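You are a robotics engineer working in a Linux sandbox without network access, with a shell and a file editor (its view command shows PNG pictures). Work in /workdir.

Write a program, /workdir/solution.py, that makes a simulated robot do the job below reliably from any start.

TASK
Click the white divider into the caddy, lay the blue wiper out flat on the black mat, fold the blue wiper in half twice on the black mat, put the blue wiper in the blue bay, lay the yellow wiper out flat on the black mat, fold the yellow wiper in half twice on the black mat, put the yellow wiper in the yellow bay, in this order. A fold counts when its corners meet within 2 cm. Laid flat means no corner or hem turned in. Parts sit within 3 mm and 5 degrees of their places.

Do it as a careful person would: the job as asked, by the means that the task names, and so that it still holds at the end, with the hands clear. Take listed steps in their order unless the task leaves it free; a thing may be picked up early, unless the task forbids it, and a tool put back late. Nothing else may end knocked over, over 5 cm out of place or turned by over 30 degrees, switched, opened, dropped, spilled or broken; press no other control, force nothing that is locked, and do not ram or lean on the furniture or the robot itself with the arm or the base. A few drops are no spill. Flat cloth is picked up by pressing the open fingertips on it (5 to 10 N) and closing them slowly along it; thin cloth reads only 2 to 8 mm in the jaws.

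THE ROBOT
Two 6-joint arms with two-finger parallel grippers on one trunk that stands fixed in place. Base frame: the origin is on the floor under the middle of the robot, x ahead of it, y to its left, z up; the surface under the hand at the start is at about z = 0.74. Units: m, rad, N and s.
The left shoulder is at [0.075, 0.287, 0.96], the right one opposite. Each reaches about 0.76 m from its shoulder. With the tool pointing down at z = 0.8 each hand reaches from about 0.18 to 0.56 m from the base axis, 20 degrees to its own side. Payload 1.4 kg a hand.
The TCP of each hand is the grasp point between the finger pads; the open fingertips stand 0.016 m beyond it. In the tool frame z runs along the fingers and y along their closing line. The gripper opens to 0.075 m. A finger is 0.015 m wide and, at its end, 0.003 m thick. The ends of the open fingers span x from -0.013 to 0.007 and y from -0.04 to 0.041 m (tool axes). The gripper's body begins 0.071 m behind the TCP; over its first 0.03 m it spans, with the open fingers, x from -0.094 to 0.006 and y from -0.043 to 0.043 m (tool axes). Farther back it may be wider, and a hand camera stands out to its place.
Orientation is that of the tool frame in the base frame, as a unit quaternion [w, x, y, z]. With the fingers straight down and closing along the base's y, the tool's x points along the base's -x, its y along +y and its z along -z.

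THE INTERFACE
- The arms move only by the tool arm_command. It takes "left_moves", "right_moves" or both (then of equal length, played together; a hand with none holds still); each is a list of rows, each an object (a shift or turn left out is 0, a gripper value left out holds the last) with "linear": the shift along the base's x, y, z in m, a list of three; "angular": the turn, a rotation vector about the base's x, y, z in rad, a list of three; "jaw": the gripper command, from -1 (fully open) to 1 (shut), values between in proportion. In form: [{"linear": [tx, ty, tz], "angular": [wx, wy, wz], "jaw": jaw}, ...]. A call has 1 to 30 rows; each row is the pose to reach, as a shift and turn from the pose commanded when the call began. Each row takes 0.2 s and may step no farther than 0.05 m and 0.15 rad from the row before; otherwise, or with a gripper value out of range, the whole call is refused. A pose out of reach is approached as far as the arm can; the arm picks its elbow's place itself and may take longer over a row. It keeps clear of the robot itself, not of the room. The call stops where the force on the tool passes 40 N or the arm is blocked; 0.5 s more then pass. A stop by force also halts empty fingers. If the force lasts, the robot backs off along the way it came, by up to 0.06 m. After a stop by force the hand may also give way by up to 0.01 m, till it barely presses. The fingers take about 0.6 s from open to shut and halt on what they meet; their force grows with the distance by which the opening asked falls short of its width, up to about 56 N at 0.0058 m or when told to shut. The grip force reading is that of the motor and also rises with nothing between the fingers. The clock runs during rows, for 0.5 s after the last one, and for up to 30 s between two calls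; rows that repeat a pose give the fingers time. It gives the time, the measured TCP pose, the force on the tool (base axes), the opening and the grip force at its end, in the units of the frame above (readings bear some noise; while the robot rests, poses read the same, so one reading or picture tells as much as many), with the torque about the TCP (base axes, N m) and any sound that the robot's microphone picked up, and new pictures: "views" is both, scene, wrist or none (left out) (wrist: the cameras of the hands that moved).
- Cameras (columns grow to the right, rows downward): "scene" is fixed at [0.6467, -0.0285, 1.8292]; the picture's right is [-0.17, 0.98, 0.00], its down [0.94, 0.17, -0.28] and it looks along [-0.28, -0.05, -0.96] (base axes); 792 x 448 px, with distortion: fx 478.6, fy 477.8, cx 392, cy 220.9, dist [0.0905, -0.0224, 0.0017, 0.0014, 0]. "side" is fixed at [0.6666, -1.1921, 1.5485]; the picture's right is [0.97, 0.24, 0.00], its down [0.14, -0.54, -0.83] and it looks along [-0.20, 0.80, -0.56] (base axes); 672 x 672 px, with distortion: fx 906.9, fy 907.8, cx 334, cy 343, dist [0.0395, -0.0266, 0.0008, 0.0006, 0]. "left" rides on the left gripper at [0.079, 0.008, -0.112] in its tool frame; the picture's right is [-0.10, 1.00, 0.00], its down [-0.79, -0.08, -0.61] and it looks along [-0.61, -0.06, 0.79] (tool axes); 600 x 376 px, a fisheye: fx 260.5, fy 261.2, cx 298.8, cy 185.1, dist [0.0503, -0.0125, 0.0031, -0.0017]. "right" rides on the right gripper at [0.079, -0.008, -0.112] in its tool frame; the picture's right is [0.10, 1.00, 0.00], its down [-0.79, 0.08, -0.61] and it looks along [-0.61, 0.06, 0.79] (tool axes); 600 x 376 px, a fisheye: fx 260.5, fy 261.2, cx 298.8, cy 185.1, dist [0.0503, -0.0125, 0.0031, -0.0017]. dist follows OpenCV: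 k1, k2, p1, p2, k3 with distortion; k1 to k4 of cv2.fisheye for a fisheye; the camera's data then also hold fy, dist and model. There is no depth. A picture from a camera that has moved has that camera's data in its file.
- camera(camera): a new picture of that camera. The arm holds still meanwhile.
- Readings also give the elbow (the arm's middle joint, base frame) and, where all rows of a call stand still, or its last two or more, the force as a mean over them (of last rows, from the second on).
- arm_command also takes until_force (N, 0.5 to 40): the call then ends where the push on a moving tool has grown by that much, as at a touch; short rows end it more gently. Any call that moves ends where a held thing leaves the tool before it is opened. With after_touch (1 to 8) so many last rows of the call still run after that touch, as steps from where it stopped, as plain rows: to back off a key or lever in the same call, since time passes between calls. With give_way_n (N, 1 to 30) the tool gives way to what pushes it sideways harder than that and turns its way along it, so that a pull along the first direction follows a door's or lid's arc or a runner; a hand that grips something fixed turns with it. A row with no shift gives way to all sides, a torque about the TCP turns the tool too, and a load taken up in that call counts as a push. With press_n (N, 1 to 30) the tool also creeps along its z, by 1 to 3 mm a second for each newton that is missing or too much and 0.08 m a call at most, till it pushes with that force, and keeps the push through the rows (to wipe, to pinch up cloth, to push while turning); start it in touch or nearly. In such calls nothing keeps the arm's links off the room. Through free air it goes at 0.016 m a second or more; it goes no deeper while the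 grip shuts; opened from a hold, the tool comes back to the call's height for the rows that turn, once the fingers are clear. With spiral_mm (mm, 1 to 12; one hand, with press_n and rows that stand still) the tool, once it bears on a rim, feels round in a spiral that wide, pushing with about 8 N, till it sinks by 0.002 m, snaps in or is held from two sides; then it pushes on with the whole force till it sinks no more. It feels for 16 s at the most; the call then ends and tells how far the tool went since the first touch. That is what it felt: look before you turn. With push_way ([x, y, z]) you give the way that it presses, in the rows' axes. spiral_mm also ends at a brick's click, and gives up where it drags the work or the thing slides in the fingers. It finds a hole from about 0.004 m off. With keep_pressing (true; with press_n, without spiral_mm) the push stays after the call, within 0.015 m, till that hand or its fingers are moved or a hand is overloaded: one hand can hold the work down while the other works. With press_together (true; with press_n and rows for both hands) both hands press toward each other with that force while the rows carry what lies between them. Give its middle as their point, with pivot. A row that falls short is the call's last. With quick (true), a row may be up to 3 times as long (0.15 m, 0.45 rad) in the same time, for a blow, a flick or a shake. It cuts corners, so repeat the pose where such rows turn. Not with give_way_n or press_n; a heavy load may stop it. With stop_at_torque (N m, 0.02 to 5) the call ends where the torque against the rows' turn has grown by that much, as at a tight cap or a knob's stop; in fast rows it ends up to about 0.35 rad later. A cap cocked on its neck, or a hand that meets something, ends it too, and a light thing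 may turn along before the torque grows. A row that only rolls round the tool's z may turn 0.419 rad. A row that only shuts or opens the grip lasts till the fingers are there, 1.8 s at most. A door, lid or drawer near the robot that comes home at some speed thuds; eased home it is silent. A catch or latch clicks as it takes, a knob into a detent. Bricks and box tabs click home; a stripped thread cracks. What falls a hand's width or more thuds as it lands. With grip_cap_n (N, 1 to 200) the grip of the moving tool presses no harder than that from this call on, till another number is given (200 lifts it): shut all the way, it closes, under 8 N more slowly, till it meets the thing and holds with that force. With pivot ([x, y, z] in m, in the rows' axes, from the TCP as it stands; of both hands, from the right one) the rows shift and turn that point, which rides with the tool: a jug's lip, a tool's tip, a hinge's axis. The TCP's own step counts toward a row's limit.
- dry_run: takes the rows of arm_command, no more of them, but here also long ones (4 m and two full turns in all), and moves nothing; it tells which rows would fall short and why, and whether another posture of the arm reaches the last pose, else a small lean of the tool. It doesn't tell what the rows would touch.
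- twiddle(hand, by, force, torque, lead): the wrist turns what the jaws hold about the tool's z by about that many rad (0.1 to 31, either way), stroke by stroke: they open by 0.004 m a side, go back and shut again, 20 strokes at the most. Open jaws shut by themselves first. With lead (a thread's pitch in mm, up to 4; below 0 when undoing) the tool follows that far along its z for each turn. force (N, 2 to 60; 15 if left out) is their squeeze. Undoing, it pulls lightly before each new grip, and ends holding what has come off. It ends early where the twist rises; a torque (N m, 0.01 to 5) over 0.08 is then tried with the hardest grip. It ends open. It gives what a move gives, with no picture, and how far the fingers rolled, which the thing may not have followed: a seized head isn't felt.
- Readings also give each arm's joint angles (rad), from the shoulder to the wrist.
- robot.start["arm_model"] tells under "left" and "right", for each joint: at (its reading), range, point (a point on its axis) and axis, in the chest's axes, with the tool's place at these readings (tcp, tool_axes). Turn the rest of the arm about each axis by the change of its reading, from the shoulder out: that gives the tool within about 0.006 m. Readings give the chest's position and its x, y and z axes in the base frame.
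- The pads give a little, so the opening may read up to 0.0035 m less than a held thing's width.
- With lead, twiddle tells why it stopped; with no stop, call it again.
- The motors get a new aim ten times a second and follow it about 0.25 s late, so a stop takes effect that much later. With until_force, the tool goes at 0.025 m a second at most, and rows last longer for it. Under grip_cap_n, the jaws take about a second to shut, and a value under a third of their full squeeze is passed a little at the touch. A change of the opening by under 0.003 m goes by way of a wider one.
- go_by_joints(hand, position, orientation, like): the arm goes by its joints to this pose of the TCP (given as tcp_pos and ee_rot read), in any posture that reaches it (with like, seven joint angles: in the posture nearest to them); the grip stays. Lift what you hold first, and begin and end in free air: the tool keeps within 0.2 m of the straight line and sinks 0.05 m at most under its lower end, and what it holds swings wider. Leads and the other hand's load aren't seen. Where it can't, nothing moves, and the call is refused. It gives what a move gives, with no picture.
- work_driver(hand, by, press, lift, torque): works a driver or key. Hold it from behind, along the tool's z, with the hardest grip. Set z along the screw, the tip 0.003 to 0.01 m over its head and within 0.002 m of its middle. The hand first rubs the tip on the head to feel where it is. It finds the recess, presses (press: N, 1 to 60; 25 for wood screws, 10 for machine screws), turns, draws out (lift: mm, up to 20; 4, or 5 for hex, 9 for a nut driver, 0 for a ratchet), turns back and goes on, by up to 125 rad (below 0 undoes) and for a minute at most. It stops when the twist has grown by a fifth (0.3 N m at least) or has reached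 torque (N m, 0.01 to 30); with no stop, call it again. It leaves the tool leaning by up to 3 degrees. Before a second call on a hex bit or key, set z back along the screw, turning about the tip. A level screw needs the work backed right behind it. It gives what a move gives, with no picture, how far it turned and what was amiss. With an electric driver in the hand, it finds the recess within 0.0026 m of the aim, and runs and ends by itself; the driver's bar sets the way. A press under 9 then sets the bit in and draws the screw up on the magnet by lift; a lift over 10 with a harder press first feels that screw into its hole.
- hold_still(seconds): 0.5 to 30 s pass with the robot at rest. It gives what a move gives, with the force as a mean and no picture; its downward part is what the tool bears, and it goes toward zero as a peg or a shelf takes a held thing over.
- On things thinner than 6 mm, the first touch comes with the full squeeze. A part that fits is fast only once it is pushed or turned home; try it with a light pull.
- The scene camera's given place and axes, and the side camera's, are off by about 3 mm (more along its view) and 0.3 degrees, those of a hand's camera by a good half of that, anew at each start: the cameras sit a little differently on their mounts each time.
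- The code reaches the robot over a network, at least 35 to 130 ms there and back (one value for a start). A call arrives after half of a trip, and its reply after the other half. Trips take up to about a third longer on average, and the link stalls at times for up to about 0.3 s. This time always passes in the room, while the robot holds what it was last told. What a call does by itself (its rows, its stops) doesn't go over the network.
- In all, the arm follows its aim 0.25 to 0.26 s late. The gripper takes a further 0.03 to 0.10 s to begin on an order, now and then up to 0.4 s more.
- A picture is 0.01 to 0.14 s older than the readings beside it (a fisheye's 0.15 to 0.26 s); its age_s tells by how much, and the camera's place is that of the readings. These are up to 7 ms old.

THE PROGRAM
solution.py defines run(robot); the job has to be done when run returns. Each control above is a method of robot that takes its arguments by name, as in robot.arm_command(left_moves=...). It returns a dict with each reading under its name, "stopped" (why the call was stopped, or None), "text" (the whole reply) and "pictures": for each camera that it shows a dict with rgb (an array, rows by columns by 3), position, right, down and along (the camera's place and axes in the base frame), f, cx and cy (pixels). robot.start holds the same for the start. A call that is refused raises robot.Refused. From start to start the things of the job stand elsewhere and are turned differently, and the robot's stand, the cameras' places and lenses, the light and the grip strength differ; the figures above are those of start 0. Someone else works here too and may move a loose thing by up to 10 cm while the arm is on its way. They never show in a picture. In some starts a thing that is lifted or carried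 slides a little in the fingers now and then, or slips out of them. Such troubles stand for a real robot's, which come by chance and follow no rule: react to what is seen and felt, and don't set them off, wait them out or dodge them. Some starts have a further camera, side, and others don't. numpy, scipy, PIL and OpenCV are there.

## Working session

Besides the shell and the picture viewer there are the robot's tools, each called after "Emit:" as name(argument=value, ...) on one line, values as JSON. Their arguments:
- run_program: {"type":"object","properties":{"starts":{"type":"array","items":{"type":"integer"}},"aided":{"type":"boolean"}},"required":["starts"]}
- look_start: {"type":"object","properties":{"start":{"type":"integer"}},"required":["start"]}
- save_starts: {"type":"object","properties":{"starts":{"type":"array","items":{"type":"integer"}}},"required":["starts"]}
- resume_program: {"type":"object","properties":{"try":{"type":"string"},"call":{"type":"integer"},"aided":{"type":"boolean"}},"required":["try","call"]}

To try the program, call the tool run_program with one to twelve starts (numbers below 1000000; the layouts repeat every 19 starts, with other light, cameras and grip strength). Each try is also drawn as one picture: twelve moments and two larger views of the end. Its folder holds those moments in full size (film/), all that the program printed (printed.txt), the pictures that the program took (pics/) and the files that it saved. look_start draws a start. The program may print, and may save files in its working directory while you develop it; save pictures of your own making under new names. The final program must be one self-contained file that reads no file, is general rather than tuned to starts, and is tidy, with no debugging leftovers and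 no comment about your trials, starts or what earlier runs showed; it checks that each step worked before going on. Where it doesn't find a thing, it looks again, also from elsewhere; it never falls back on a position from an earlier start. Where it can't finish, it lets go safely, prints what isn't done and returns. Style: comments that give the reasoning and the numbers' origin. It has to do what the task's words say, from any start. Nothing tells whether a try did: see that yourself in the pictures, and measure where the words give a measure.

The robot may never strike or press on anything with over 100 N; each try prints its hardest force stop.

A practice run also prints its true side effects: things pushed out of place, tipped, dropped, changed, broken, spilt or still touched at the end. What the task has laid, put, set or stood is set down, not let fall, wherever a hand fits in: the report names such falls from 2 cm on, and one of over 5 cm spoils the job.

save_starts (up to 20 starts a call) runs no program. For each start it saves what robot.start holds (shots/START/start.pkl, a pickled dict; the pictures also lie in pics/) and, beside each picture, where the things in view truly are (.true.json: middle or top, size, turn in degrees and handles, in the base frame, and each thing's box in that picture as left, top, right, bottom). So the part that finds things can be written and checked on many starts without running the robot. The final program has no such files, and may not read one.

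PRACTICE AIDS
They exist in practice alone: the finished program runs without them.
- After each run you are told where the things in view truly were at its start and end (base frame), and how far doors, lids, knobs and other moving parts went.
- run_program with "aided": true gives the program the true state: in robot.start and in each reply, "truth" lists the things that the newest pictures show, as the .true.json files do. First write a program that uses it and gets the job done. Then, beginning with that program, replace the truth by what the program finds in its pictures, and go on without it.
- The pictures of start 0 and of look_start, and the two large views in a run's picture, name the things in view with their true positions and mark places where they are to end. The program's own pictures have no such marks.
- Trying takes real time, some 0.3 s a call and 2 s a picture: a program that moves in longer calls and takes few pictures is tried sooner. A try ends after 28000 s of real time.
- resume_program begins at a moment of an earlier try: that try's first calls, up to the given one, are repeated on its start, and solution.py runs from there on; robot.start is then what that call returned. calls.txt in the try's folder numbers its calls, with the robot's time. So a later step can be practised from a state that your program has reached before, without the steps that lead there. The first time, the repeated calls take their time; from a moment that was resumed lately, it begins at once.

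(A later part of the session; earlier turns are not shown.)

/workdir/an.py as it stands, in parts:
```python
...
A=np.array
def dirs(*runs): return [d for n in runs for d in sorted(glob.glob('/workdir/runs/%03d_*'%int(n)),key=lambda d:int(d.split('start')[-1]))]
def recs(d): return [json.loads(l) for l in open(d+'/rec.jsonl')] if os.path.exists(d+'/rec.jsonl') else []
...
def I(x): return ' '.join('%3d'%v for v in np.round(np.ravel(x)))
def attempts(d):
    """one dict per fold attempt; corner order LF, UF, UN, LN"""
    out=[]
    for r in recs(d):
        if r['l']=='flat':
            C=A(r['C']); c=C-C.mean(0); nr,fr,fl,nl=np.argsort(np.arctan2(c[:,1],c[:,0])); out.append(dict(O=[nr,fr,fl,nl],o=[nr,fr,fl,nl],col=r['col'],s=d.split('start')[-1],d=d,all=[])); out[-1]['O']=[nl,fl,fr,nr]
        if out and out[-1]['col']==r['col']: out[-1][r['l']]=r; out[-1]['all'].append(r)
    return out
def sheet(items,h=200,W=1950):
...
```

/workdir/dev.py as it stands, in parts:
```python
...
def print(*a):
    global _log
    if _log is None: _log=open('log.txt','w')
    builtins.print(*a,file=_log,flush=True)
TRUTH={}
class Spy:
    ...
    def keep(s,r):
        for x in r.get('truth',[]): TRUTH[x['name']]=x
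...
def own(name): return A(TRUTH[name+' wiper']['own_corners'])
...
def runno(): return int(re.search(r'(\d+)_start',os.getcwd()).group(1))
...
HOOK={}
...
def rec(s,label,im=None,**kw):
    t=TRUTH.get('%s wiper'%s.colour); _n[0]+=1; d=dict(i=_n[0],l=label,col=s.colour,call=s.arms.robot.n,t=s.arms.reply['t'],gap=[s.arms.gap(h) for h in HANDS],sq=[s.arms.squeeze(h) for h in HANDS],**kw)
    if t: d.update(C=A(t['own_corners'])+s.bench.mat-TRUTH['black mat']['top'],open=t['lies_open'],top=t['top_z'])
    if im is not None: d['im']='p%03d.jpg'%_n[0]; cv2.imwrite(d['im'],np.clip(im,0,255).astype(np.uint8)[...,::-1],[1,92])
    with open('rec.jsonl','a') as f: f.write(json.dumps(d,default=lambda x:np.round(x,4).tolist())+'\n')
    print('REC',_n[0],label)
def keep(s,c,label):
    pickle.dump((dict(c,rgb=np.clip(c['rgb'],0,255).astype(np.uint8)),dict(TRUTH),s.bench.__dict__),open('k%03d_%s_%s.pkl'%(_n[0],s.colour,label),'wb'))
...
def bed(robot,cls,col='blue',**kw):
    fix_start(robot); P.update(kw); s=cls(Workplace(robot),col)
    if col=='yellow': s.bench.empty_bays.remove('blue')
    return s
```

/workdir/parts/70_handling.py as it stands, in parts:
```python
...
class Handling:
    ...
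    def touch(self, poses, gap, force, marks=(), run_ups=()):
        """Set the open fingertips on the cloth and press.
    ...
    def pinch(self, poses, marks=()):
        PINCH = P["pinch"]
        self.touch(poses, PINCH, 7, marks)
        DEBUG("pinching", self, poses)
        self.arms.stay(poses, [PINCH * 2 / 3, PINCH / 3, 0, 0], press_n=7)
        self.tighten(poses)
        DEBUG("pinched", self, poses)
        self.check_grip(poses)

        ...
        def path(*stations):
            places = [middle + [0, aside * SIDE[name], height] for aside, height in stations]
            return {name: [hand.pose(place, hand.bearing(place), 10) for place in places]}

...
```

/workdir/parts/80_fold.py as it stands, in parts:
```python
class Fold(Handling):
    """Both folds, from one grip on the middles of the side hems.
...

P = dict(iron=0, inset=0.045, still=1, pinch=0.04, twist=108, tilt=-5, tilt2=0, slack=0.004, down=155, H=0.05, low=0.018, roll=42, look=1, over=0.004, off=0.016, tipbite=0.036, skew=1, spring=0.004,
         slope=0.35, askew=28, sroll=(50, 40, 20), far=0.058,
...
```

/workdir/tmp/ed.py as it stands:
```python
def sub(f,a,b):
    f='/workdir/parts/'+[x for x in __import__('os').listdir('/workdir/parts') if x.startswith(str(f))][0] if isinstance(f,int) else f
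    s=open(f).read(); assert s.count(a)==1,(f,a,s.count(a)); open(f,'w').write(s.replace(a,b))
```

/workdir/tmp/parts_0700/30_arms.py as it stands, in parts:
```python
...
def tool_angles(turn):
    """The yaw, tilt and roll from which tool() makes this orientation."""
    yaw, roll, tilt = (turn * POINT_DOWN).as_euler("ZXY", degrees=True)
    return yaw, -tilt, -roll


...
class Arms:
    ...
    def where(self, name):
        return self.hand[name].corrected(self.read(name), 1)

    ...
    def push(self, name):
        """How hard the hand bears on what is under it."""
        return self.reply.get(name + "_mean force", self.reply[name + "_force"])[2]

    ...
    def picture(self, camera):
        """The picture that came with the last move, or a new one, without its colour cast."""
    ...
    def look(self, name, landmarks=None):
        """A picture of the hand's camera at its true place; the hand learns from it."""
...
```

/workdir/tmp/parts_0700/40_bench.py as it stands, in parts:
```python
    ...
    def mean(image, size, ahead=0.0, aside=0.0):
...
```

```bash
cd /workdir; for x in 191:58 192:48 189:62 194:68; do s=${x%:*}; c=${x#*:}; for k in 2 3 4 5; do grep "^#$((c+k)) " runs/273_start$s/log.txt | cut -c1-200; done; echo; done; grep -A1 "^#60 " runs/273_start184/log.txt | cut -c1-260;  grep "^#59 " runs/273_start184/log.txt | cut -c1-260; python3 - <<'EOF'
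from an import *
it=[]
for s,c in ((191,58),(192,48),(189,62),(194,68)):
    fs=[f for f in sorted(glob.glob('runs/273_start%d/pics/*.png'%s)) if c<int(f.split('/')[-1][:3])<=c+9]
    it+=[(f,'%d %s'%(s,f.split('/')[-1])) for f in fs]+[None]
it+=[(f,'184 '+f.split('/')[-1]) for f in sorted(glob.glob('runs/273_start184/pics/059*.png'))]
sheet(it,280)
EOF
```

```text
#60 d_neatly/pinch/touch/glide t185(+2.1) | l [0.4655, 0.1035, 0.7679] F[-0.8, 0.7, 1.7] gap 40.4 g0 | r [0.4694, -0.1543, 0.7659] F[0.8, 0.3, -0.2] gap 39.8 g0
#61 ld_neatly/pinch/touch/stay t187(+1.7) | l [0.4665, 0.1032, 0.7613] F[0.0, 0.26, 6.0] gap 39.2 g0 | r [0.4684, -0.1533, 0.7564] F[-1.24, -0.57, 5.49] gap 39.8 g0
#62 lab/fold_neatly/pinch/stay t189(+2.6) | l [0.4685, 0.1023, 0.7608] F[-0.37, 0.7, 8.68] gap 2.1 g57 | r [0.4708, -0.1509, 0.756] F[-1.65, -1.47, 8.46] gap 2.0 g58
#63 lab/fold_neatly/rise/glide t191(+1.4) | l [0.4649, 0.1026, 0.8136] F[-0.5, 0.0, -1.5] gap 2.1 g56 | r [0.4707, -0.153, 0.8077] F[3.3, 1.1, -1.6] gap 2.0 g56

#50 d_neatly/pinch/touch/glide t154(+2.1) | l [0.4049, 0.0191, 0.7684] F[0.1, 0.3, 0.2] gap 40.0 g0 | r [0.4159, -0.241, 0.7636] F[0.1, 0.0, 0.5] gap 39.3 g0
#51 ld_neatly/pinch/touch/stay t156(+1.7) | l [0.4051, 0.0193, 0.7614] F[-1.12, 1.12, 5.76] gap 39.7 g0 | r [0.4155, -0.2403, 0.7582] F[-0.98, -0.97, 6.55] gap 39.3 g0
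#52 lab/fold_neatly/pinch/stay t163(+7.2) | l [0.4089, 0.0162, 0.7611] F[-0.57, 1.16, 8.69] gap 2.8 g14 | r [0.4172, -0.2384, 0.7577] F[-1.06, -0.77, 8.97] gap 2.1 g55
#53 _neatly/pinch/tighten/stay t164(+0.9) | l [0.4089, 0.0162, 0.7611] F[-1.32, 1.65, 8.29] gap 2.8 g14 | r [0.4172, -0.2384, 0.7576] F[-1.3, -0.49, 8.83] gap 2.1 g55

#64 d_neatly/pinch/touch/glide t197(+2.0) | l [0.4971, 0.0978, 0.766] F[-1.5, 0.3, 1.0] gap 40.6 g0 | r [0.5026, -0.1547, 0.7669] F[-1.3, -0.3, 1.2] gap 40.2 g0
#65 ld_neatly/pinch/touch/stay t199(+1.8) | l [0.4973, 0.0981, 0.7603] F[-0.07, 0.07, 6.54] gap 40.5 g0 | r [0.5015, -0.1538, 0.7578] F[-2.02, -0.67, 5.38] gap 40.2 g0
#66 lab/fold_neatly/pinch/stay t206(+7.0) | l [0.5001, 0.0974, 0.7597] F[-0.19, 0.32, 8.84] gap 1.9 g59 | r [0.5041, -0.1514, 0.7579] F[-2.26, -1.44, 8.77] gap 2.9 g16
#67 _neatly/pinch/tighten/stay t207(+1.0) | l [0.5001, 0.0974, 0.7597] F[-0.24, 0.1, 8.58] gap 1.9 g59 | r [0.5041, -0.1514, 0.7579] F[-1.9, -1.53, 8.86] gap 2.9 g16

#70 d_neatly/pinch/touch/glide t225(+2.1) | l [0.4149, -0.0258, 0.7739] F[-1.2, -0.1, 0.4] gap 40.0 g0 | r [0.4141, -0.2747, 0.7666] F[-0.8, -1.2, 2.4] gap 40.2 g0
#71 ld_neatly/pinch/touch/stay t227(+1.8) | l [0.4144, -0.0253, 0.7649] F[-2.18, 1.84, 5.77] gap 40.0 g0 | r [0.414, -0.275, 0.7607] F[-0.69, -0.98, 6.3] gap 40.2 g0
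#72 lab/fold_neatly/pinch/stay t230(+2.7) | l [0.4142, -0.0265, 0.7651] F[-0.24, -0.09, 9.45] gap 2.2 g58 | r [0.4132, -0.2729, 0.7596] F[-2.2, -1.35, 9.07] gap 2.2 g58
#73 lab/fold_neatly/rise/glide t231(+1.4) | l [0.4137, -0.0253, 0.818] F[3.5, -2.6, -0.2] gap 2.2 g58 | r [0.4119, -0.2738, 0.8145] F[-1.3, -0.4, -1.2] gap 2.2 g58

#60 /smooth/stroke/slide/glide t190(+2.0) | l [0.2663, -0.0641, 0.78] F[-0.9, 0.3, 0.1] gap 4.9 g0 | r [0.2794, -0.3043, 0.7711] F[2.8, -0.1, 4.1] gap 5.0 g0
      >> stopped in row 6 (right hand): the force on the tool passed its limit at 54 N (the readings are from after the stop) (hand on the robot's body); the commanded pose is now
#59 th/stroke/slide/touch/stay t188(+1.8) | l [0.2776, -0.0672, 0.7778] F[-1.39, 2.07, 6.77] gap 4.9 g0 | r [0.2902, -0.3064, 0.7654] F[-0.25, 0.45, 1.43] gap 5.0 g0
```

View /workdir/tmp/a.png

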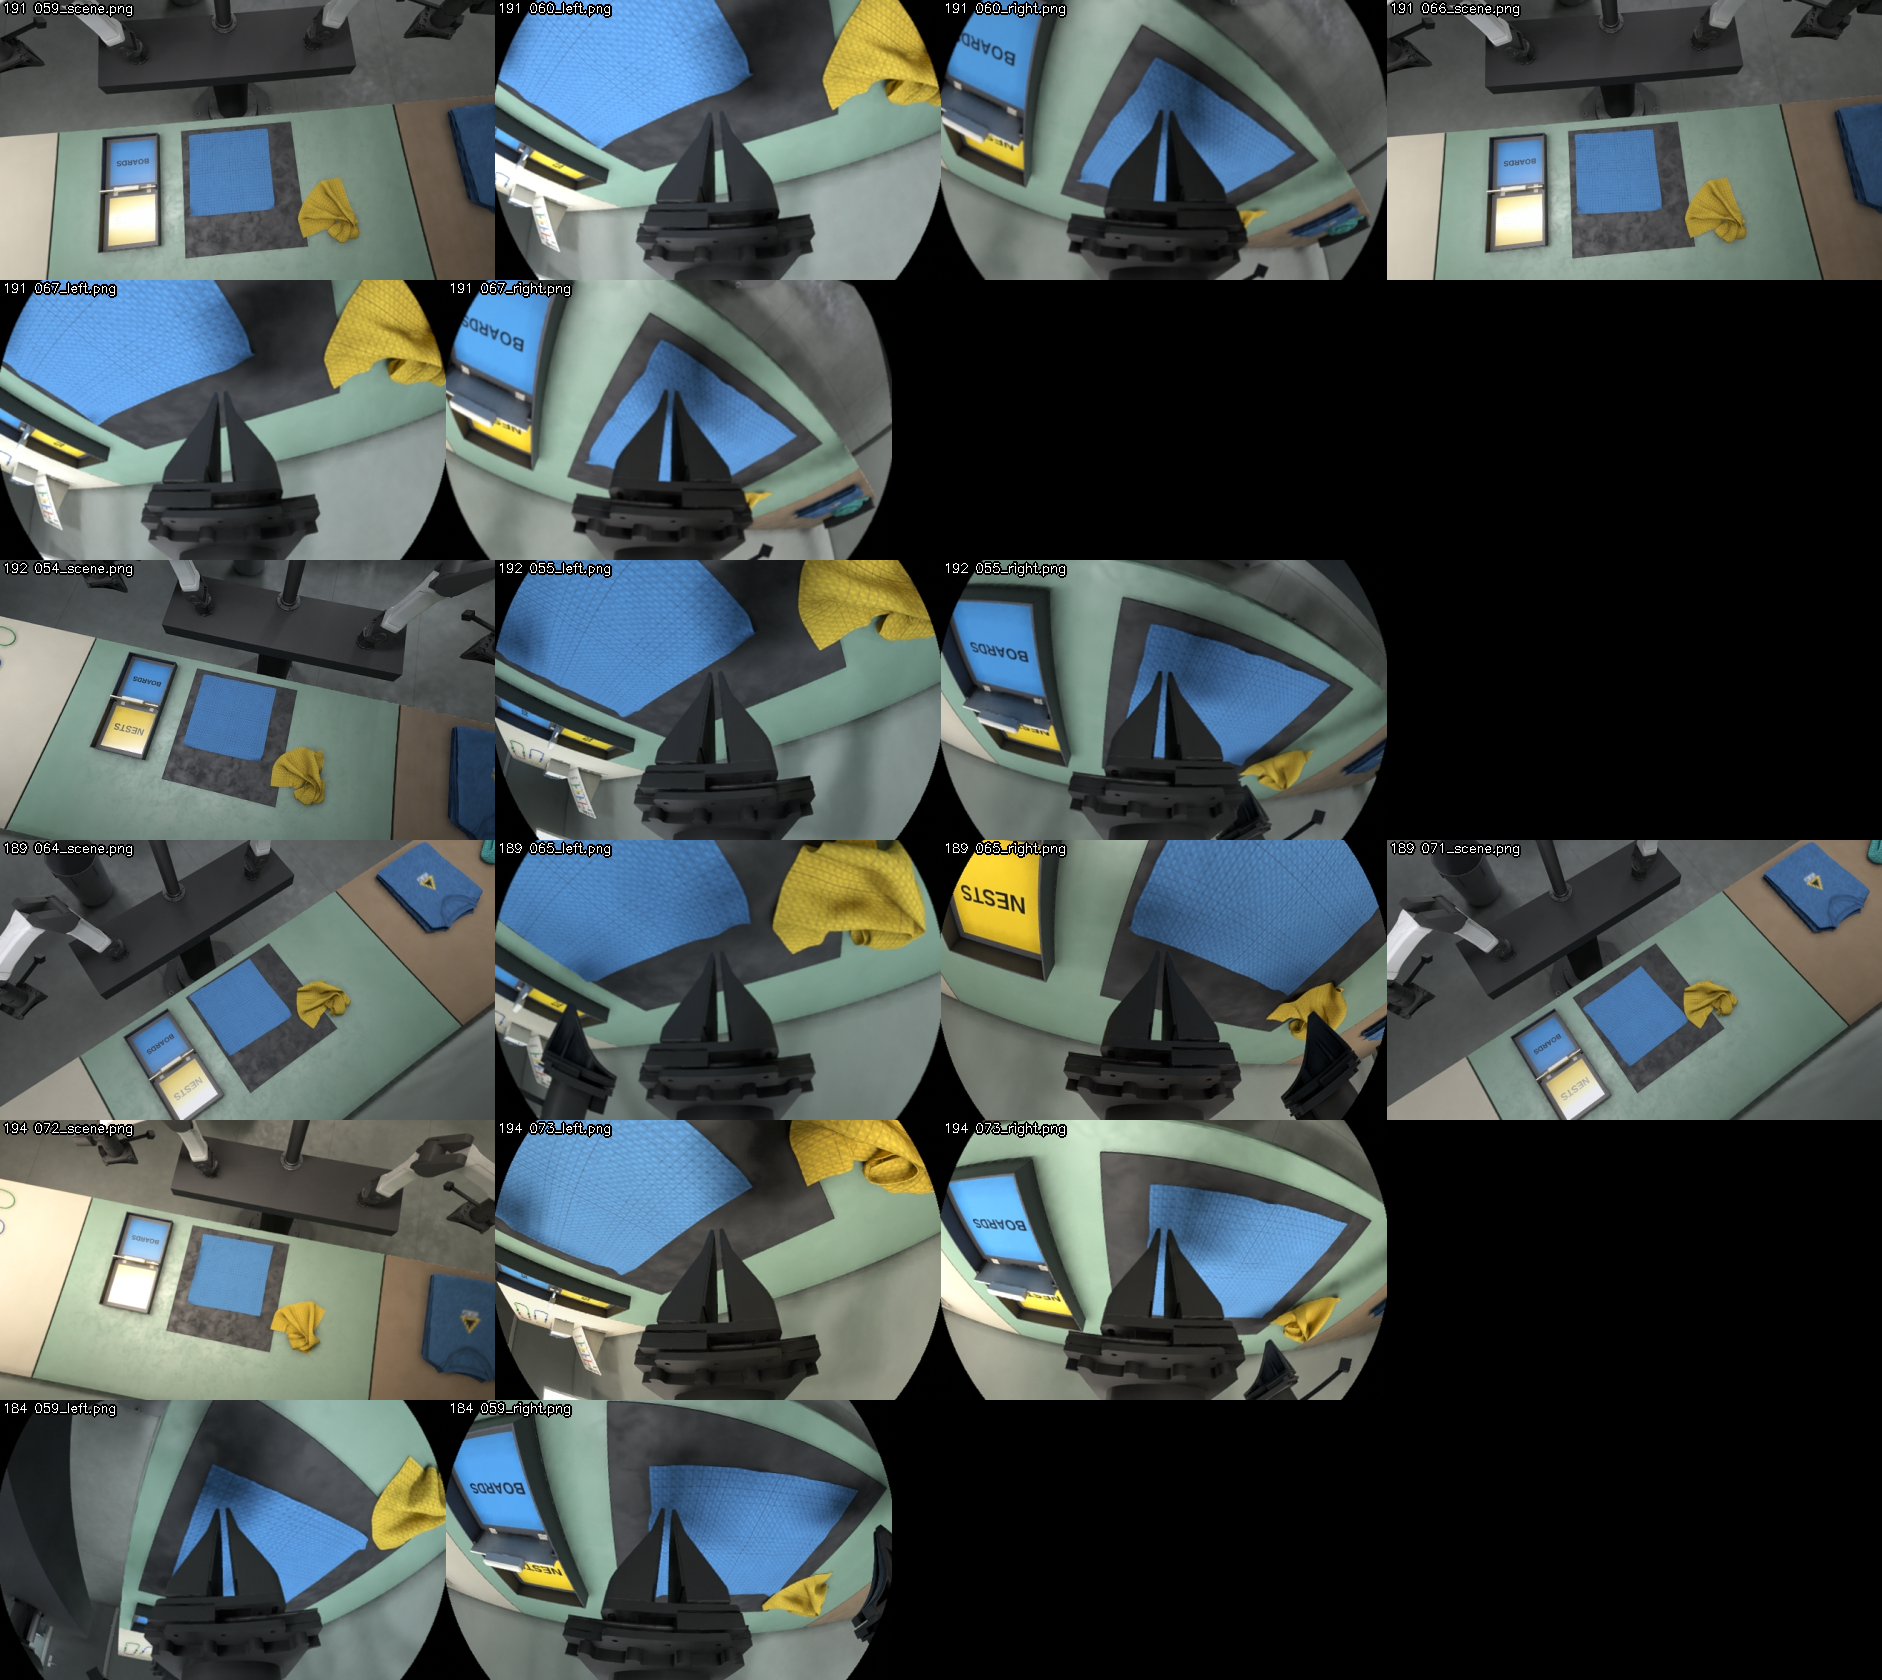

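```bash
cd /workdir; python3 - <<'EOF'
from an import *
R=[]
for d in dirs(264,265,273):
    L={int(l.split()[0][1:]):l for l in open(d+'/log.txt') if l[0]=='#'}
    for a in attempts(d):
        if 'fold1' not in a: continue
        C=A(a['pinching_l']['C'])[a['o']]; S=A(a['fold1']['C'])[a['o']]*1e3
        for h,(n,f) in (('l',(3,2)),('r',(0,1))):
            u=C[f]-C[n]; u/=norm(u); t=A(a['pinching_'+h]['tip'])-(C[f]+C[n])/2; o=''
            for c in range(a['pinching_l']['call']+1,a['fold1']['call']-2):
                m=re.search(r'\| %s \[.*?gap (\S+) g(\d+)'%h,L.get(c,''))
                if m: o+=' %s/%s'%m.groups()
            dd=(S[f]-S[n])[0]; e=dd+2e3*(t@u); sq=min(int(x.split('/')[1]) for x in o.split())
            R.append((abs(e),sq,'%s %s%s@%-3d %s d %3d resid %3d in %2d'%(d[14:17],a['s'],a['col'][0],a['flat']['call'],h,dd,e,abs(np.cross(u,t)[2])*1e3)+o))
print(len(R),'resid pct',np.percentile([r[0] for r in R],[50,75,90]))
for r in sorted(R):
    if r[0]>8 or r[1]<30: print(r[2])
EOF
```

```text
142 resid pct [ 4.08506744  7.39941651 12.61581139]
264 169y@152 r d   7 resid   0 in 15 2.4/10 2.4/10 2.4/10 2.4/10 2.4/10
273 189y@299 l d   2 resid   0 in 15 2.8/9 2.8/10 2.6/10 2.6/10 2.6/10
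264 170y@181 r d   2 resid   0 in 16 2.3/22 2.3/23 2.3/24 2.3/23 2.3/24
265 180b@66  r d   4 resid   0 in 17 2.9/9 2.9/9 2.8/9 2.8/9 2.8/8
273 185b@59  l d  -2 resid   0 in 17 2.8/7 2.8/8 2.7/7 2.7/7 2.7/7
273 190b@80  r d   3 resid   0 in 15 2.5/11 2.5/11 2.5/11 2.5/11 2.5/11
264 161y@172 r d  -2 resid   0 in 17 2.7/10 2.7/10 2.6/10 2.6/10 2.6/10
264 170b@71  l d  -5 resid   0 in 15 2.8/8 2.8/8 2.7/7 2.7/6 2.7/7
265 173y@134 r d   1 resid   0 in 14 2.8/11 2.8/11 2.8/10 2.8/10 2.8/10
265 173y@134 l d   4 resid   1 in 19 2.8/5 2.8/6 2.2/55 2.2/55 2.2/56
273 193b@78  r d  15 resid  -1 in 12 2.7/9 2.7/9 2.6/8 2.6/9 2.6/8
273 193b@290 l d   3 resid  -1 in 17 2.9/5 2.9/5 2.1/51 2.1/51 2.1/52
273 189b@182 l d  -3 resid  -1 in 17 3.6/9 3.6/9 3.3/8 3.2/8 3.6/9
264 170b@71  r d  -6 resid  -1 in 16 2.6/13 2.6/13 2.6/13 2.6/12 2.6/12
264 167y@162 l d   1 resid   1 in 15 3.0/7 3.0/7 2.9/7 2.9/6 2.9/7
264 169b@64  r d  -1 resid  -1 in 16 2.6/8 2.6/8 2.5/8 2.5/7 2.5/8
273 184b@69  l d  -2 resid   1 in 14 2.6/15 2.6/15 2.4/15 2.4/14 2.4/15
265 183y@212 l d  -1 resid  -2 in 19 2.8/8 2.8/8 2.8/8 2.8/8 2.8/8
273 193b@78  l d  -2 resid  -2 in 18 2.4/9 2.4/10 2.6/9 2.6/8 2.6/8
273 193b@196 l d   0 resid  -2 in 15 4.9/15 4.9/15 2.7/6 1.8/52 1.8/51
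264 163b@64  r d  -1 resid  -2 in 15 2.7/10 2.7/9 2.7/9 2.7/9 2.7/9
264 167y@162 r d   0 resid  -2 in 18 2.7/12 2.7/13 2.7/12 2.7/12 2.4/12
273 192y@251 r d   1 resid   2 in 13 2.9/9 2.9/9 2.8/9 2.8/9 2.8/9
264 162y@174 l d   2 resid   2 in 14 2.6/8 2.6/8 2.5/7 2.5/7 2.5/7
265 175b@94  r d  11 resid   2 in 12 3.0/10 3.0/10 2.8/8 2.8/8 2.8/8
265 180y@148 r d   1 resid  -2 in 17 3.1/6 3.1/6 2.1/53 2.1/53 2.1/53
264 160y@169 r d   2 resid   2 in 16 2.4/18 2.4/18 2.5/18 2.5/18 2.5/18
264 167b@80  l d  -1 resid   2 in 16 2.6/16 2.6/16 2.6/15 2.6/16 2.6/15
273 189b@182 r d   3 resid   2 in 15 2.9/6 2.9/6 2.2/59 2.2/58 2.2/59
273 196b@96  r d   3 resid   2 in 16 3.0/7 3.0/8 2.5/7 2.5/6 2.5/7
264 170y@181 l d  -5 resid   3 in 20 2.8/13 2.8/14 2.8/13 2.8/14 2.8/13
264 165b@86  l d   3 resid   3 in 17 2.7/9 2.7/9 2.7/8 2.6/8 2.7/9
273 192b@161 r d  -1 resid   3 in 15 2.9/9 2.9/9 2.8/8 2.8/8 2.8/8
264 160y@169 l d   0 resid  -3 in 17 2.6/13 2.6/12 2.6/12 2.6/12 2.6/12
264 167b@80  r d  -3 resid  -3 in 15 2.4/11 2.4/11 2.4/10 2.4/10 2.4/10
264 163b@64  l d   0 resid   3 in 16 2.4/13 2.4/12 2.4/12 2.4/12 2.4/12
264 162b@68  r d   3 resid   4 in 13 2.8/10 2.8/10 2.8/11 2.8/10 2.8/10
273 196b@96  l d   1 resid   4 in 19 2.6/21 2.6/21 2.6/21 2.6/21 2.6/21
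265 179y@155 l d   3 resid   4 in 17 3.3/6 3.3/6 2.2/59 2.2/59 2.2/59
264 164y@123 r d   3 resid   4 in 16 2.6/18 2.6/18 2.6/18 2.6/18 2.6/18
264 162b@68  l d  -2 resid   4 in 17 2.9/6 2.9/6 2.8/6 2.8/6 2.8/6
273 190b@80  l d   0 resid  -5 in 17 2.8/10 2.8/10 2.5/10 2.5/10 2.5/10
273 187b@62  l d  -2 resid  -5 in 17 2.7/12 2.7/12 2.7/12 2.7/12 2.2/12
273 189y@299 r d  -5 resid  -5 in 12 2.8/13 2.8/14 2.8/13 2.8/13 2.8/13
265 173b@51  l d  -8 resid  -5 in 16 2.6/10 2.6/10 2.6/10 2.6/9 2.6/9
273 185y@150 l d  -5 resid  -6 in 16 2.6/8 2.6/8 2.6/8 2.6/8 2.6/8
264 169b@64  l d   1 resid   6 in 15 2.9/10 2.9/10 2.7/10 2.7/10 2.7/10
264 168b@56  l d  -4 resid  -6 in 15 2.4/14 2.4/13 2.6/13 2.6/13 2.6/14
265 180y@148 l d   3 resid   7 in 18 2.8/6 2.8/6 2.6/5 2.6/5 2.1/53
273 196y@204 l d   1 resid  -7 in 16 2.7/8 2.7/9 2.5/9 2.5/8 2.5/8
264 169y@152 l d   1 resid  -7 in 17 2.7/9 2.7/9 2.7/9 2.7/8 2.7/8
273 184b@69  r d   2 resid   8 in 17 2.5/59 2.5/59 2.0/59 2.0/59 2.0/59
273 185y@257 l d  -7 resid  -8 in 15 2.0/53 2.0/53 2.0/53 2.0/53
264 162y@174 r d   6 resid   8 in 15 2.3/57 2.3/57 2.2/57 2.2/57 2.2/57
264 166b@91  l d  13 resid   8 in 16 2.6/10 2.6/10 2.6/9 2.6/10 2.7/10
264 164y@123 l d   2 resid   8 in 21 2.5/24 2.5/24 2.5/24 2.5/23 2.5/24
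273 188y@191 r d   1 resid   9 in 15 2.1/52 2.1/52 2.1/52 2.1/52
273 192b@161 l d   9 resid   9 in 17 2.5/14 2.5/14 2.5/14 2.5/14 2.5/13
273 192y@251 l d   3 resid   9 in 20 2.9/6 2.9/7 2.8/6 2.8/6 2.8/6
265 178b@49  r d   2 resid   9 in 15 2.1/57 2.1/58 2.1/58 2.1/58
273 193b@196 r d -11 resid -10 in  8 1.6/51 1.6/50 1.6/51 1.6/51 1.6/51
264 166b@91  r d   9 resid  10 in 10 2.7/13 2.7/13 2.6/12 2.2/12 2.2/12
273 194y@147 l d   7 resid  10 in 16 2.1/58 2.1/58 2.1/58 2.1/58
265 177y@146 r d   3 resid  11 in 16 2.9/10 2.9/11 2.7/10 2.7/10 2.7/9
273 196y@204 r d  12 resid  11 in 15 2.2/56 2.2/56 2.2/56 2.2/56 2.2/56
273 185y@150 r d   5 resid  12 in 17 2.2/52 2.2/53 2.2/53 2.2/53 2.2/53
265 183y@212 r d  12 resid  12 in 15 2.2/56 2.2/56 2.2/56 2.2/56 2.2/56
273 186b@47  r d  10 resid  13 in 15 2.3/55 2.3/55 2.3/55 2.3/55
264 163y@183 l d   3 resid  14 in 15 1.8/58 1.8/58 1.8/57 1.8/57
273 189b@62  r d -15 resid -14 in 17 2.9/16 2.9/16 2.8/15 2.6/13 2.6/14
265 172b@57  r d  12 resid  15 in 14 3.3/10 3.3/11 2.7/8 2.7/8 3.3/8
265 174y@139 l d -16 resid -15 in 17 2.3/51 2.3/51 2.3/51 2.3/51
265 178y@140 l d  13 resid  16 in 17 2.1/58 2.1/58 2.1/58 1.9/58
265 177b@63  r d  12 resid  17 in 18 2.3/56 2.3/56 2.3/56 2.3/56
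264 161y@172 l d  12 resid  17 in 18 2.3/53 2.3/54 2.3/52 2.3/53 2.3/53
273 192b@48  l d  22 resid  17 in 20 2.8/14 2.8/14 2.8/14 2.8/14 2.5/15
273 185y@257 r d  22 resid  18 in  8 1.5/53 1.5/53 1.5/53 1.5/53
273 187y@187 l d  22 resid  20 in 12 1.8/59 1.8/59 1.8/59 1.8/59
273 191b@58  r d -29 resid -22 in 17 2.0/58 2.0/56 1.8/57 1.8/57
273 187y@268 l d -16 resid -24 in 16 2.9/8 2.9/8 2.1/59 2.1/59 2.1/60
273 193b@290 r d  17 resid  26 in  8 2.4/52 2.4/51 2.4/51 2.4/51 2.5/51
```

```bash
cd /workdir; cat > tmp/pl.py <<'EOF'
import sys; sys.path.insert(0,'/workdir')
from dev import *
def asym(l,pic=True):
    def f(s,*a):
        C=own(s.colour)
        if l=='pinching': c=C-C.mean(0); s.o=np.argsort(np.arctan2(c[:,1],c[:,0]))
        C=C[s.o]+s.bench.mat-TRUTH['black mat']['top']; o=l
        for h,(n,f) in (('left',(3,2)),('right',(0,1))):
            t=s.arms.where(h)[0]; o+=' | %s near %.0f far %.0f gap %.1f'%(h[0],norm(C[n]-t)*1e3,norm(C[f]-t)*1e3,s.arms.gap(h)*1e3)
            if pic: rec(s,l+h[0],s.arms.picture(h)['rgb'][40:340]*1.3)
        builtins.print(o)
    return f
HOOK.update(pinching=asym('pinching'),pinched=asym('pinched'),hung1=asym('hung'),fold1=asym('fold1',False))
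EOF
cat > solution.py <<'EOF'
import sys; sys.path[:0]=['/workdir','/workdir/tmp']
from pl import *
@guard
def run(robot):
    Fold.swing=Fold.check=lambda *a:None
    bed(robot,Fold).run()
EOF
```

```text
(no output)
```

Emit:
resume_program(try="273_start191", call=58, aided=true)

```text
start 191: the program ran to its end; ended at 220 s after 18 calls; force stops 0; side effects: wiper blue is still touched; picture: runs/274_start191/film.png
truly, at the start (base frame, m): white divider middle [0.438, -0.227, 0.771], turned 1.0 degrees; blue wiper middle [0.395, 0.321, 0.76], its own corners [[0.341, 0.409, 0.741], [0.361, 0.308, 0.741], [0.394, 0.225, 0.741], [0.461, 0.392, 0.743]], 31% lying open; black mat top [0.52, 0.01, 0.743], turned -90.0 degrees; blue bay top [0.406, -0.36, 0.744], turned -90.0 degrees; yellow wiper middle [0.654, 0.312, 0.756], its own corners [[0.636, 0.361, 0.741], [0.703, 0.306, 0.741], [0.707, 0.198, 0.75], [0.52, 0.35, 0.741]], 36% lying open; yellow bay top [0.594, -0.36, 0.744], turned -90.0 degrees
truly, at the end (base frame, m): white divider middle [0.5, -0.36, 0.775], turned -90.0 degrees; blue wiper middle [0.428, -0.028, 0.746], its own corners [[0.491, 0.119, 0.744], [0.506, -0.166, 0.744], [0.478, -0.176, 0.753], [0.491, 0.111, 0.747]], 51% lying open; black mat top [0.52, 0.01, 0.743], turned -90.0 degrees; blue bay top [0.406, -0.36, 0.744], turned -90.0 degrees; yellow wiper middle [0.654, 0.312, 0.756], its own corners [[0.636, 0.361, 0.741], [0.703, 0.306, 0.741], [0.707, 0.198, 0.75], [0.52, 0.35, 0.741]], 36% lying open; yellow bay top [0.594, -0.36, 0.744], turned -90.0 degrees; wiper caddy middle [0.5, -0.36, 0.758], turned -90.0 degrees
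pinching | l near 136 far 147 gap 40.5 | r near 145 far 135 gap 39.6
pinched | l near 123 far 129 gap 2.0 | r near 136 far 116 gap 2.1
hung | l near 134 far 123 gap 1.9 | r near 144 far 112 gap 2.1
fold1 | l near 620 far 625 gap 34.8 | r near 141 far 115 gap 2.0
```

```bash
cd /workdir; python3 an.py runs 274 'pinch|hung' 300
```

```text
07:32:28
```

View /workdir/tmp/a.png

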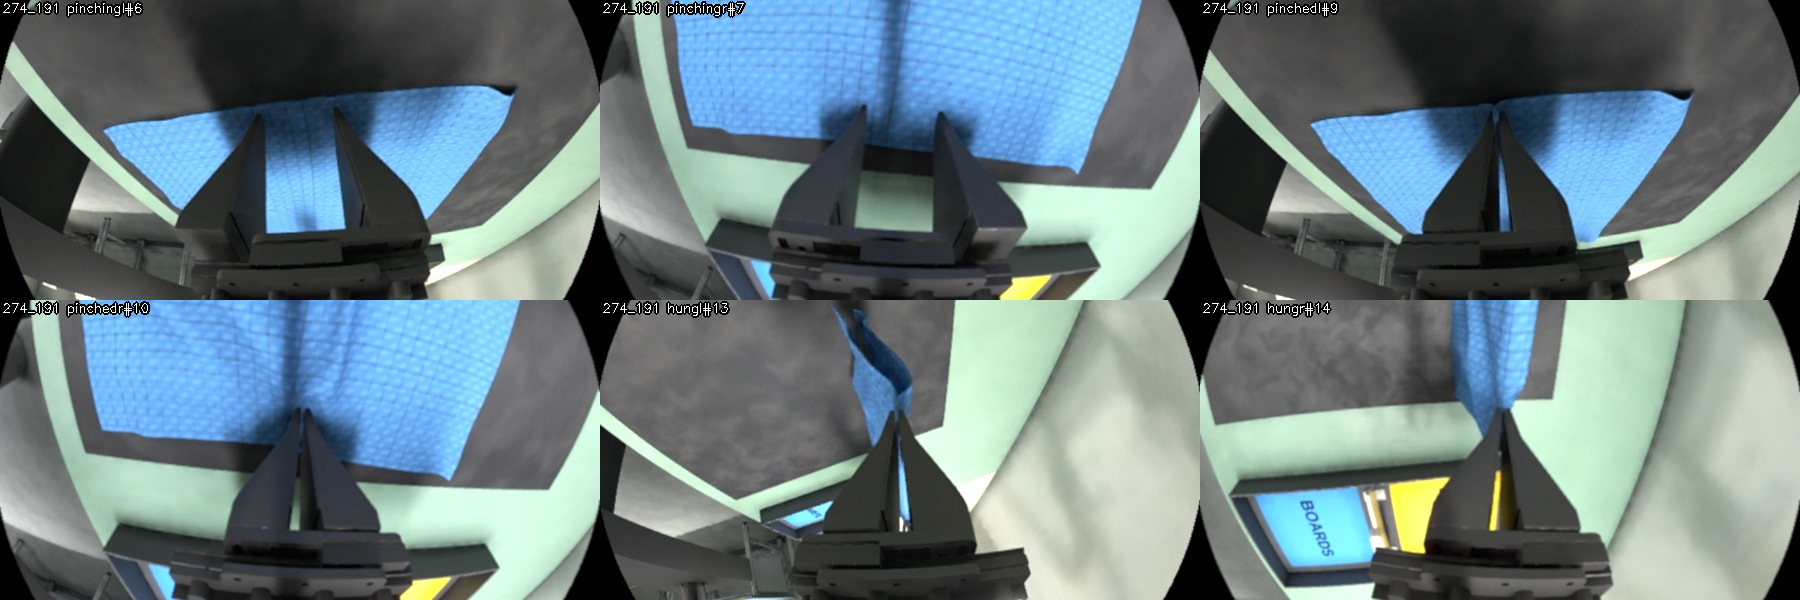

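```bash
cd /workdir/tmp; python3 - <<'EOF'
from ed import sub
sub(70,'''        self.touch(poses, PINCH, 7, marks)''','''        self.touch(poses, PINCH, P["pforce"], marks)''')
sub(70,'''PINCH / 3, 0, 0], press_n=7)''','''PINCH / 3, 0, 0], press_n=P["pforce"])''')
sub(80,'''P = dict(''','''P = dict(pforce=7, ''')
sub('/workdir/tmp/pl.py','''            if pic: rec(s,l+h[0],s.arms.picture(h)['rgb'][40:340]*1.3)''','''            if pic: c=s.arms.look(h); rec(s,l+h[0],c['rgb'][40:340]*1.3); keep(s,c,l+h[0]); o+=' roll %.1f F %.1f'%(tool_angles(c['hand'][1])[2],s.arms.push(h))''')
sub('/workdir/tmp/pl.py',"asym('hung')","asym('hung',False)")
EOF
cd ..; cat > solution.py <<'EOF'
import sys; sys.path[:0]=['/workdir','/workdir/tmp']
from pl import *
@guard
def run(robot):
    Fold.swing=Fold.check=lambda *a:None
    bed(robot,Fold,**[dict(pforce=7,pinch=0.05),dict(pforce=12)][runno()%2]).run()
EOF
```

```text
(no output)
```

Emit:
resume_program(try="273_start191", call=58, aided=true)

```text
start 191: the program ran to its end; ended at 220 s after 16 calls; force stops 0; side effects: wiper blue is still touched; picture: runs/275_start191/film.png
truly, at the start (base frame, m): white divider middle [0.438, -0.227, 0.771], turned 1.0 degrees; blue wiper middle [0.395, 0.321, 0.76], its own corners [[0.341, 0.409, 0.741], [0.361, 0.308, 0.741], [0.394, 0.225, 0.741], [0.461, 0.392, 0.743]], 31% lying open; black mat top [0.52, 0.01, 0.743], turned -90.0 degrees; blue bay top [0.406, -0.36, 0.744], turned -90.0 degrees; yellow wiper middle [0.654, 0.312, 0.756], its own corners [[0.636, 0.361, 0.741], [0.703, 0.306, 0.741], [0.707, 0.198, 0.75], [0.52, 0.35, 0.741]], 36% lying open; yellow bay top [0.594, -0.36, 0.744], turned -90.0 degrees
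truly, at the end (base frame, m): white divider middle [0.5, -0.36, 0.775], turned -90.0 degrees; blue wiper middle [0.428, -0.027, 0.746], its own corners [[0.491, 0.119, 0.744], [0.506, -0.165, 0.744], [0.477, -0.175, 0.755], [0.491, 0.112, 0.747]], 51% lying open; black mat top [0.52, 0.01, 0.743], turned -90.0 degrees; blue bay top [0.406, -0.36, 0.744], turned -90.0 degrees; yellow wiper middle [0.654, 0.312, 0.756], its own corners [[0.636, 0.361, 0.741], [0.703, 0.306, 0.741], [0.707, 0.198, 0.75], [0.52, 0.35, 0.741]], 36% lying open; yellow bay top [0.594, -0.36, 0.744], turned -90.0 degrees; wiper caddy middle [0.5, -0.36, 0.758], turned -90.0 degrees
pinching | l near 138 far 145 gap 40.4 roll 0.2 F 9.9 | r near 145 far 134 gap 39.6 roll -0.3 F 9.6
pinched | l near 124 far 128 gap 2.0 roll -0.8 F 13.9 | r near 134 far 118 gap 2.1 roll -0.9 F 12.9
hung | l near 134 far 123 gap 1.8 | r near 144 far 112 gap 2.1
fold1 | l near 619 far 623 gap 35.0 | r near 140 far 112 gap 2.1
```

Emit:
resume_program(try="273_start191", call=58, aided=true)

```text
start 191: the program ran to its end; ended at 207 s after 13 calls; force stops 0; side effects: wiper blue is still touched; picture: runs/276_start191/film.png
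truly, at the start (base frame, m): white divider middle [0.438, -0.227, 0.771], turned 1.0 degrees; blue wiper middle [0.395, 0.321, 0.76], its own corners [[0.341, 0.409, 0.741], [0.361, 0.308, 0.741], [0.394, 0.225, 0.741], [0.461, 0.392, 0.743]], 31% lying open; black mat top [0.52, 0.01, 0.743], turned -90.0 degrees; blue bay top [0.406, -0.36, 0.744], turned -90.0 degrees; yellow wiper middle [0.654, 0.312, 0.756], its own corners [[0.636, 0.361, 0.741], [0.703, 0.306, 0.741], [0.707, 0.198, 0.75], [0.52, 0.35, 0.741]], 36% lying open; yellow bay top [0.594, -0.36, 0.744], turned -90.0 degrees
truly, at the end (base frame, m): white divider middle [0.5, -0.36, 0.775], turned -90.0 degrees; blue wiper middle [0.569, -0.101, 0.796], its own corners [[0.427, -0.066, 0.744], [0.663, -0.159, 0.778], [0.645, -0.2, 0.803], [0.587, -0.011, 0.744]], 32% lying open; black mat top [0.52, 0.01, 0.743], turned -90.0 degrees; blue bay top [0.406, -0.36, 0.744], turned -90.0 degrees; yellow wiper middle [0.654, 0.312, 0.756], its own corners [[0.636, 0.361, 0.741], [0.703, 0.306, 0.741], [0.707, 0.198, 0.75], [0.52, 0.35, 0.741]], 36% lying open; yellow bay top [0.594, -0.36, 0.744], turned -90.0 degrees; wiper caddy middle [0.5, -0.36, 0.758], turned -90.0 degrees
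pinching | l near 138 far 145 gap 49.5 roll 0.2 F 5.8 | r near 145 far 135 gap 50.3 roll -0.1 F 6.1
pinched | l near 120 far 130 gap 6.5 roll -0.1 F 8.6 | r near 123 far 115 gap 2.9 roll -0.3 F 9.2
EXC
```

```bash
cd /workdir; python3 an.py show 273 187y,190y,193b,189y,184b,196y 'see' 130; python3 - <<'EOF'
from an import *
it=[]
for s,col in ((187,'y'),(190,'y'),(193,'b'),(189,'y'),(184,'b'),(196,'y')):
    d='runs/273_start%d'%s; R=[r for r in recs(d) if r['l']=='see' and r['col'][0]==col]; k=[i for i,r in enumerate(R) if r['share']>0.85][0]
    it+=[(d+'/'+r['im'],'%d%s #%d'%(s,col,r['call'])) for r in R[max(0,k-2):k+2]]
    r=R[k+1]; Q=A(r['Q']); C=A(r['C']); i=int(np.argmax(r['blunt'])); j=norm(C-Q[i],axis=1).argmin(); print(s,col,'corner',i,'own',j,[(I((A(x['C'])[j]-A(x['Q'])[i])*1e3),round(x['blunt'][i]*1e3)) for x in R[k:k+6]])
sheet(it,240)
EOF
```

```text
07:35:45
187 y corner 2 own 1 [('-14 -14  17', 46), ('-14 -15  17', 48), ('-14 -14  17', 48), ('-15 -14  17', 46), ('-16 -14  17', 48), ('-13 -16  17', 46)]
190 y corner 3 own 3 [(' 14 -21  -2', 34), (' 13 -20  -2', 30), (' 16 -22  -2', 42), (' 12 -20  -2', 30), (' 16 -19  -2', 36), (' 16 -19  -2', 36)]
193 b corner 0 own 1 [(' 20  18  -2', 40), (' 17  17  -2', 38), (' 18  18  -2', 38), (' 18  15  -2', 36), (' 20  15  -2', 38), (' 17  17  -2', 38)]
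189 y corner 1 own 1 [(' -6   9  -2', 30), (' -7   9  -2', 30), (' -7   8  -2', 28), (' -6   8  -2', 28), (' -6   8  -1', 30), (' -6   9  -2', 30)]
184 b corner 2 own 3 [(' -5 -13  -2', 30), ('  0 -11  -2', 24), (' -3 -13  -2', 30), ('  0 -11  -2', 24), (' -3 -12  -2', 28), (' -1 -12  -2', 26)]
196 y corner 0 own 3 [('  2  11   6', 28), ('  6   9   8', 28), ('  6   9   8', 26), ('  5   9   8', 26), ('  6   9   7', 26), ('  9   9   8', 26)]
```

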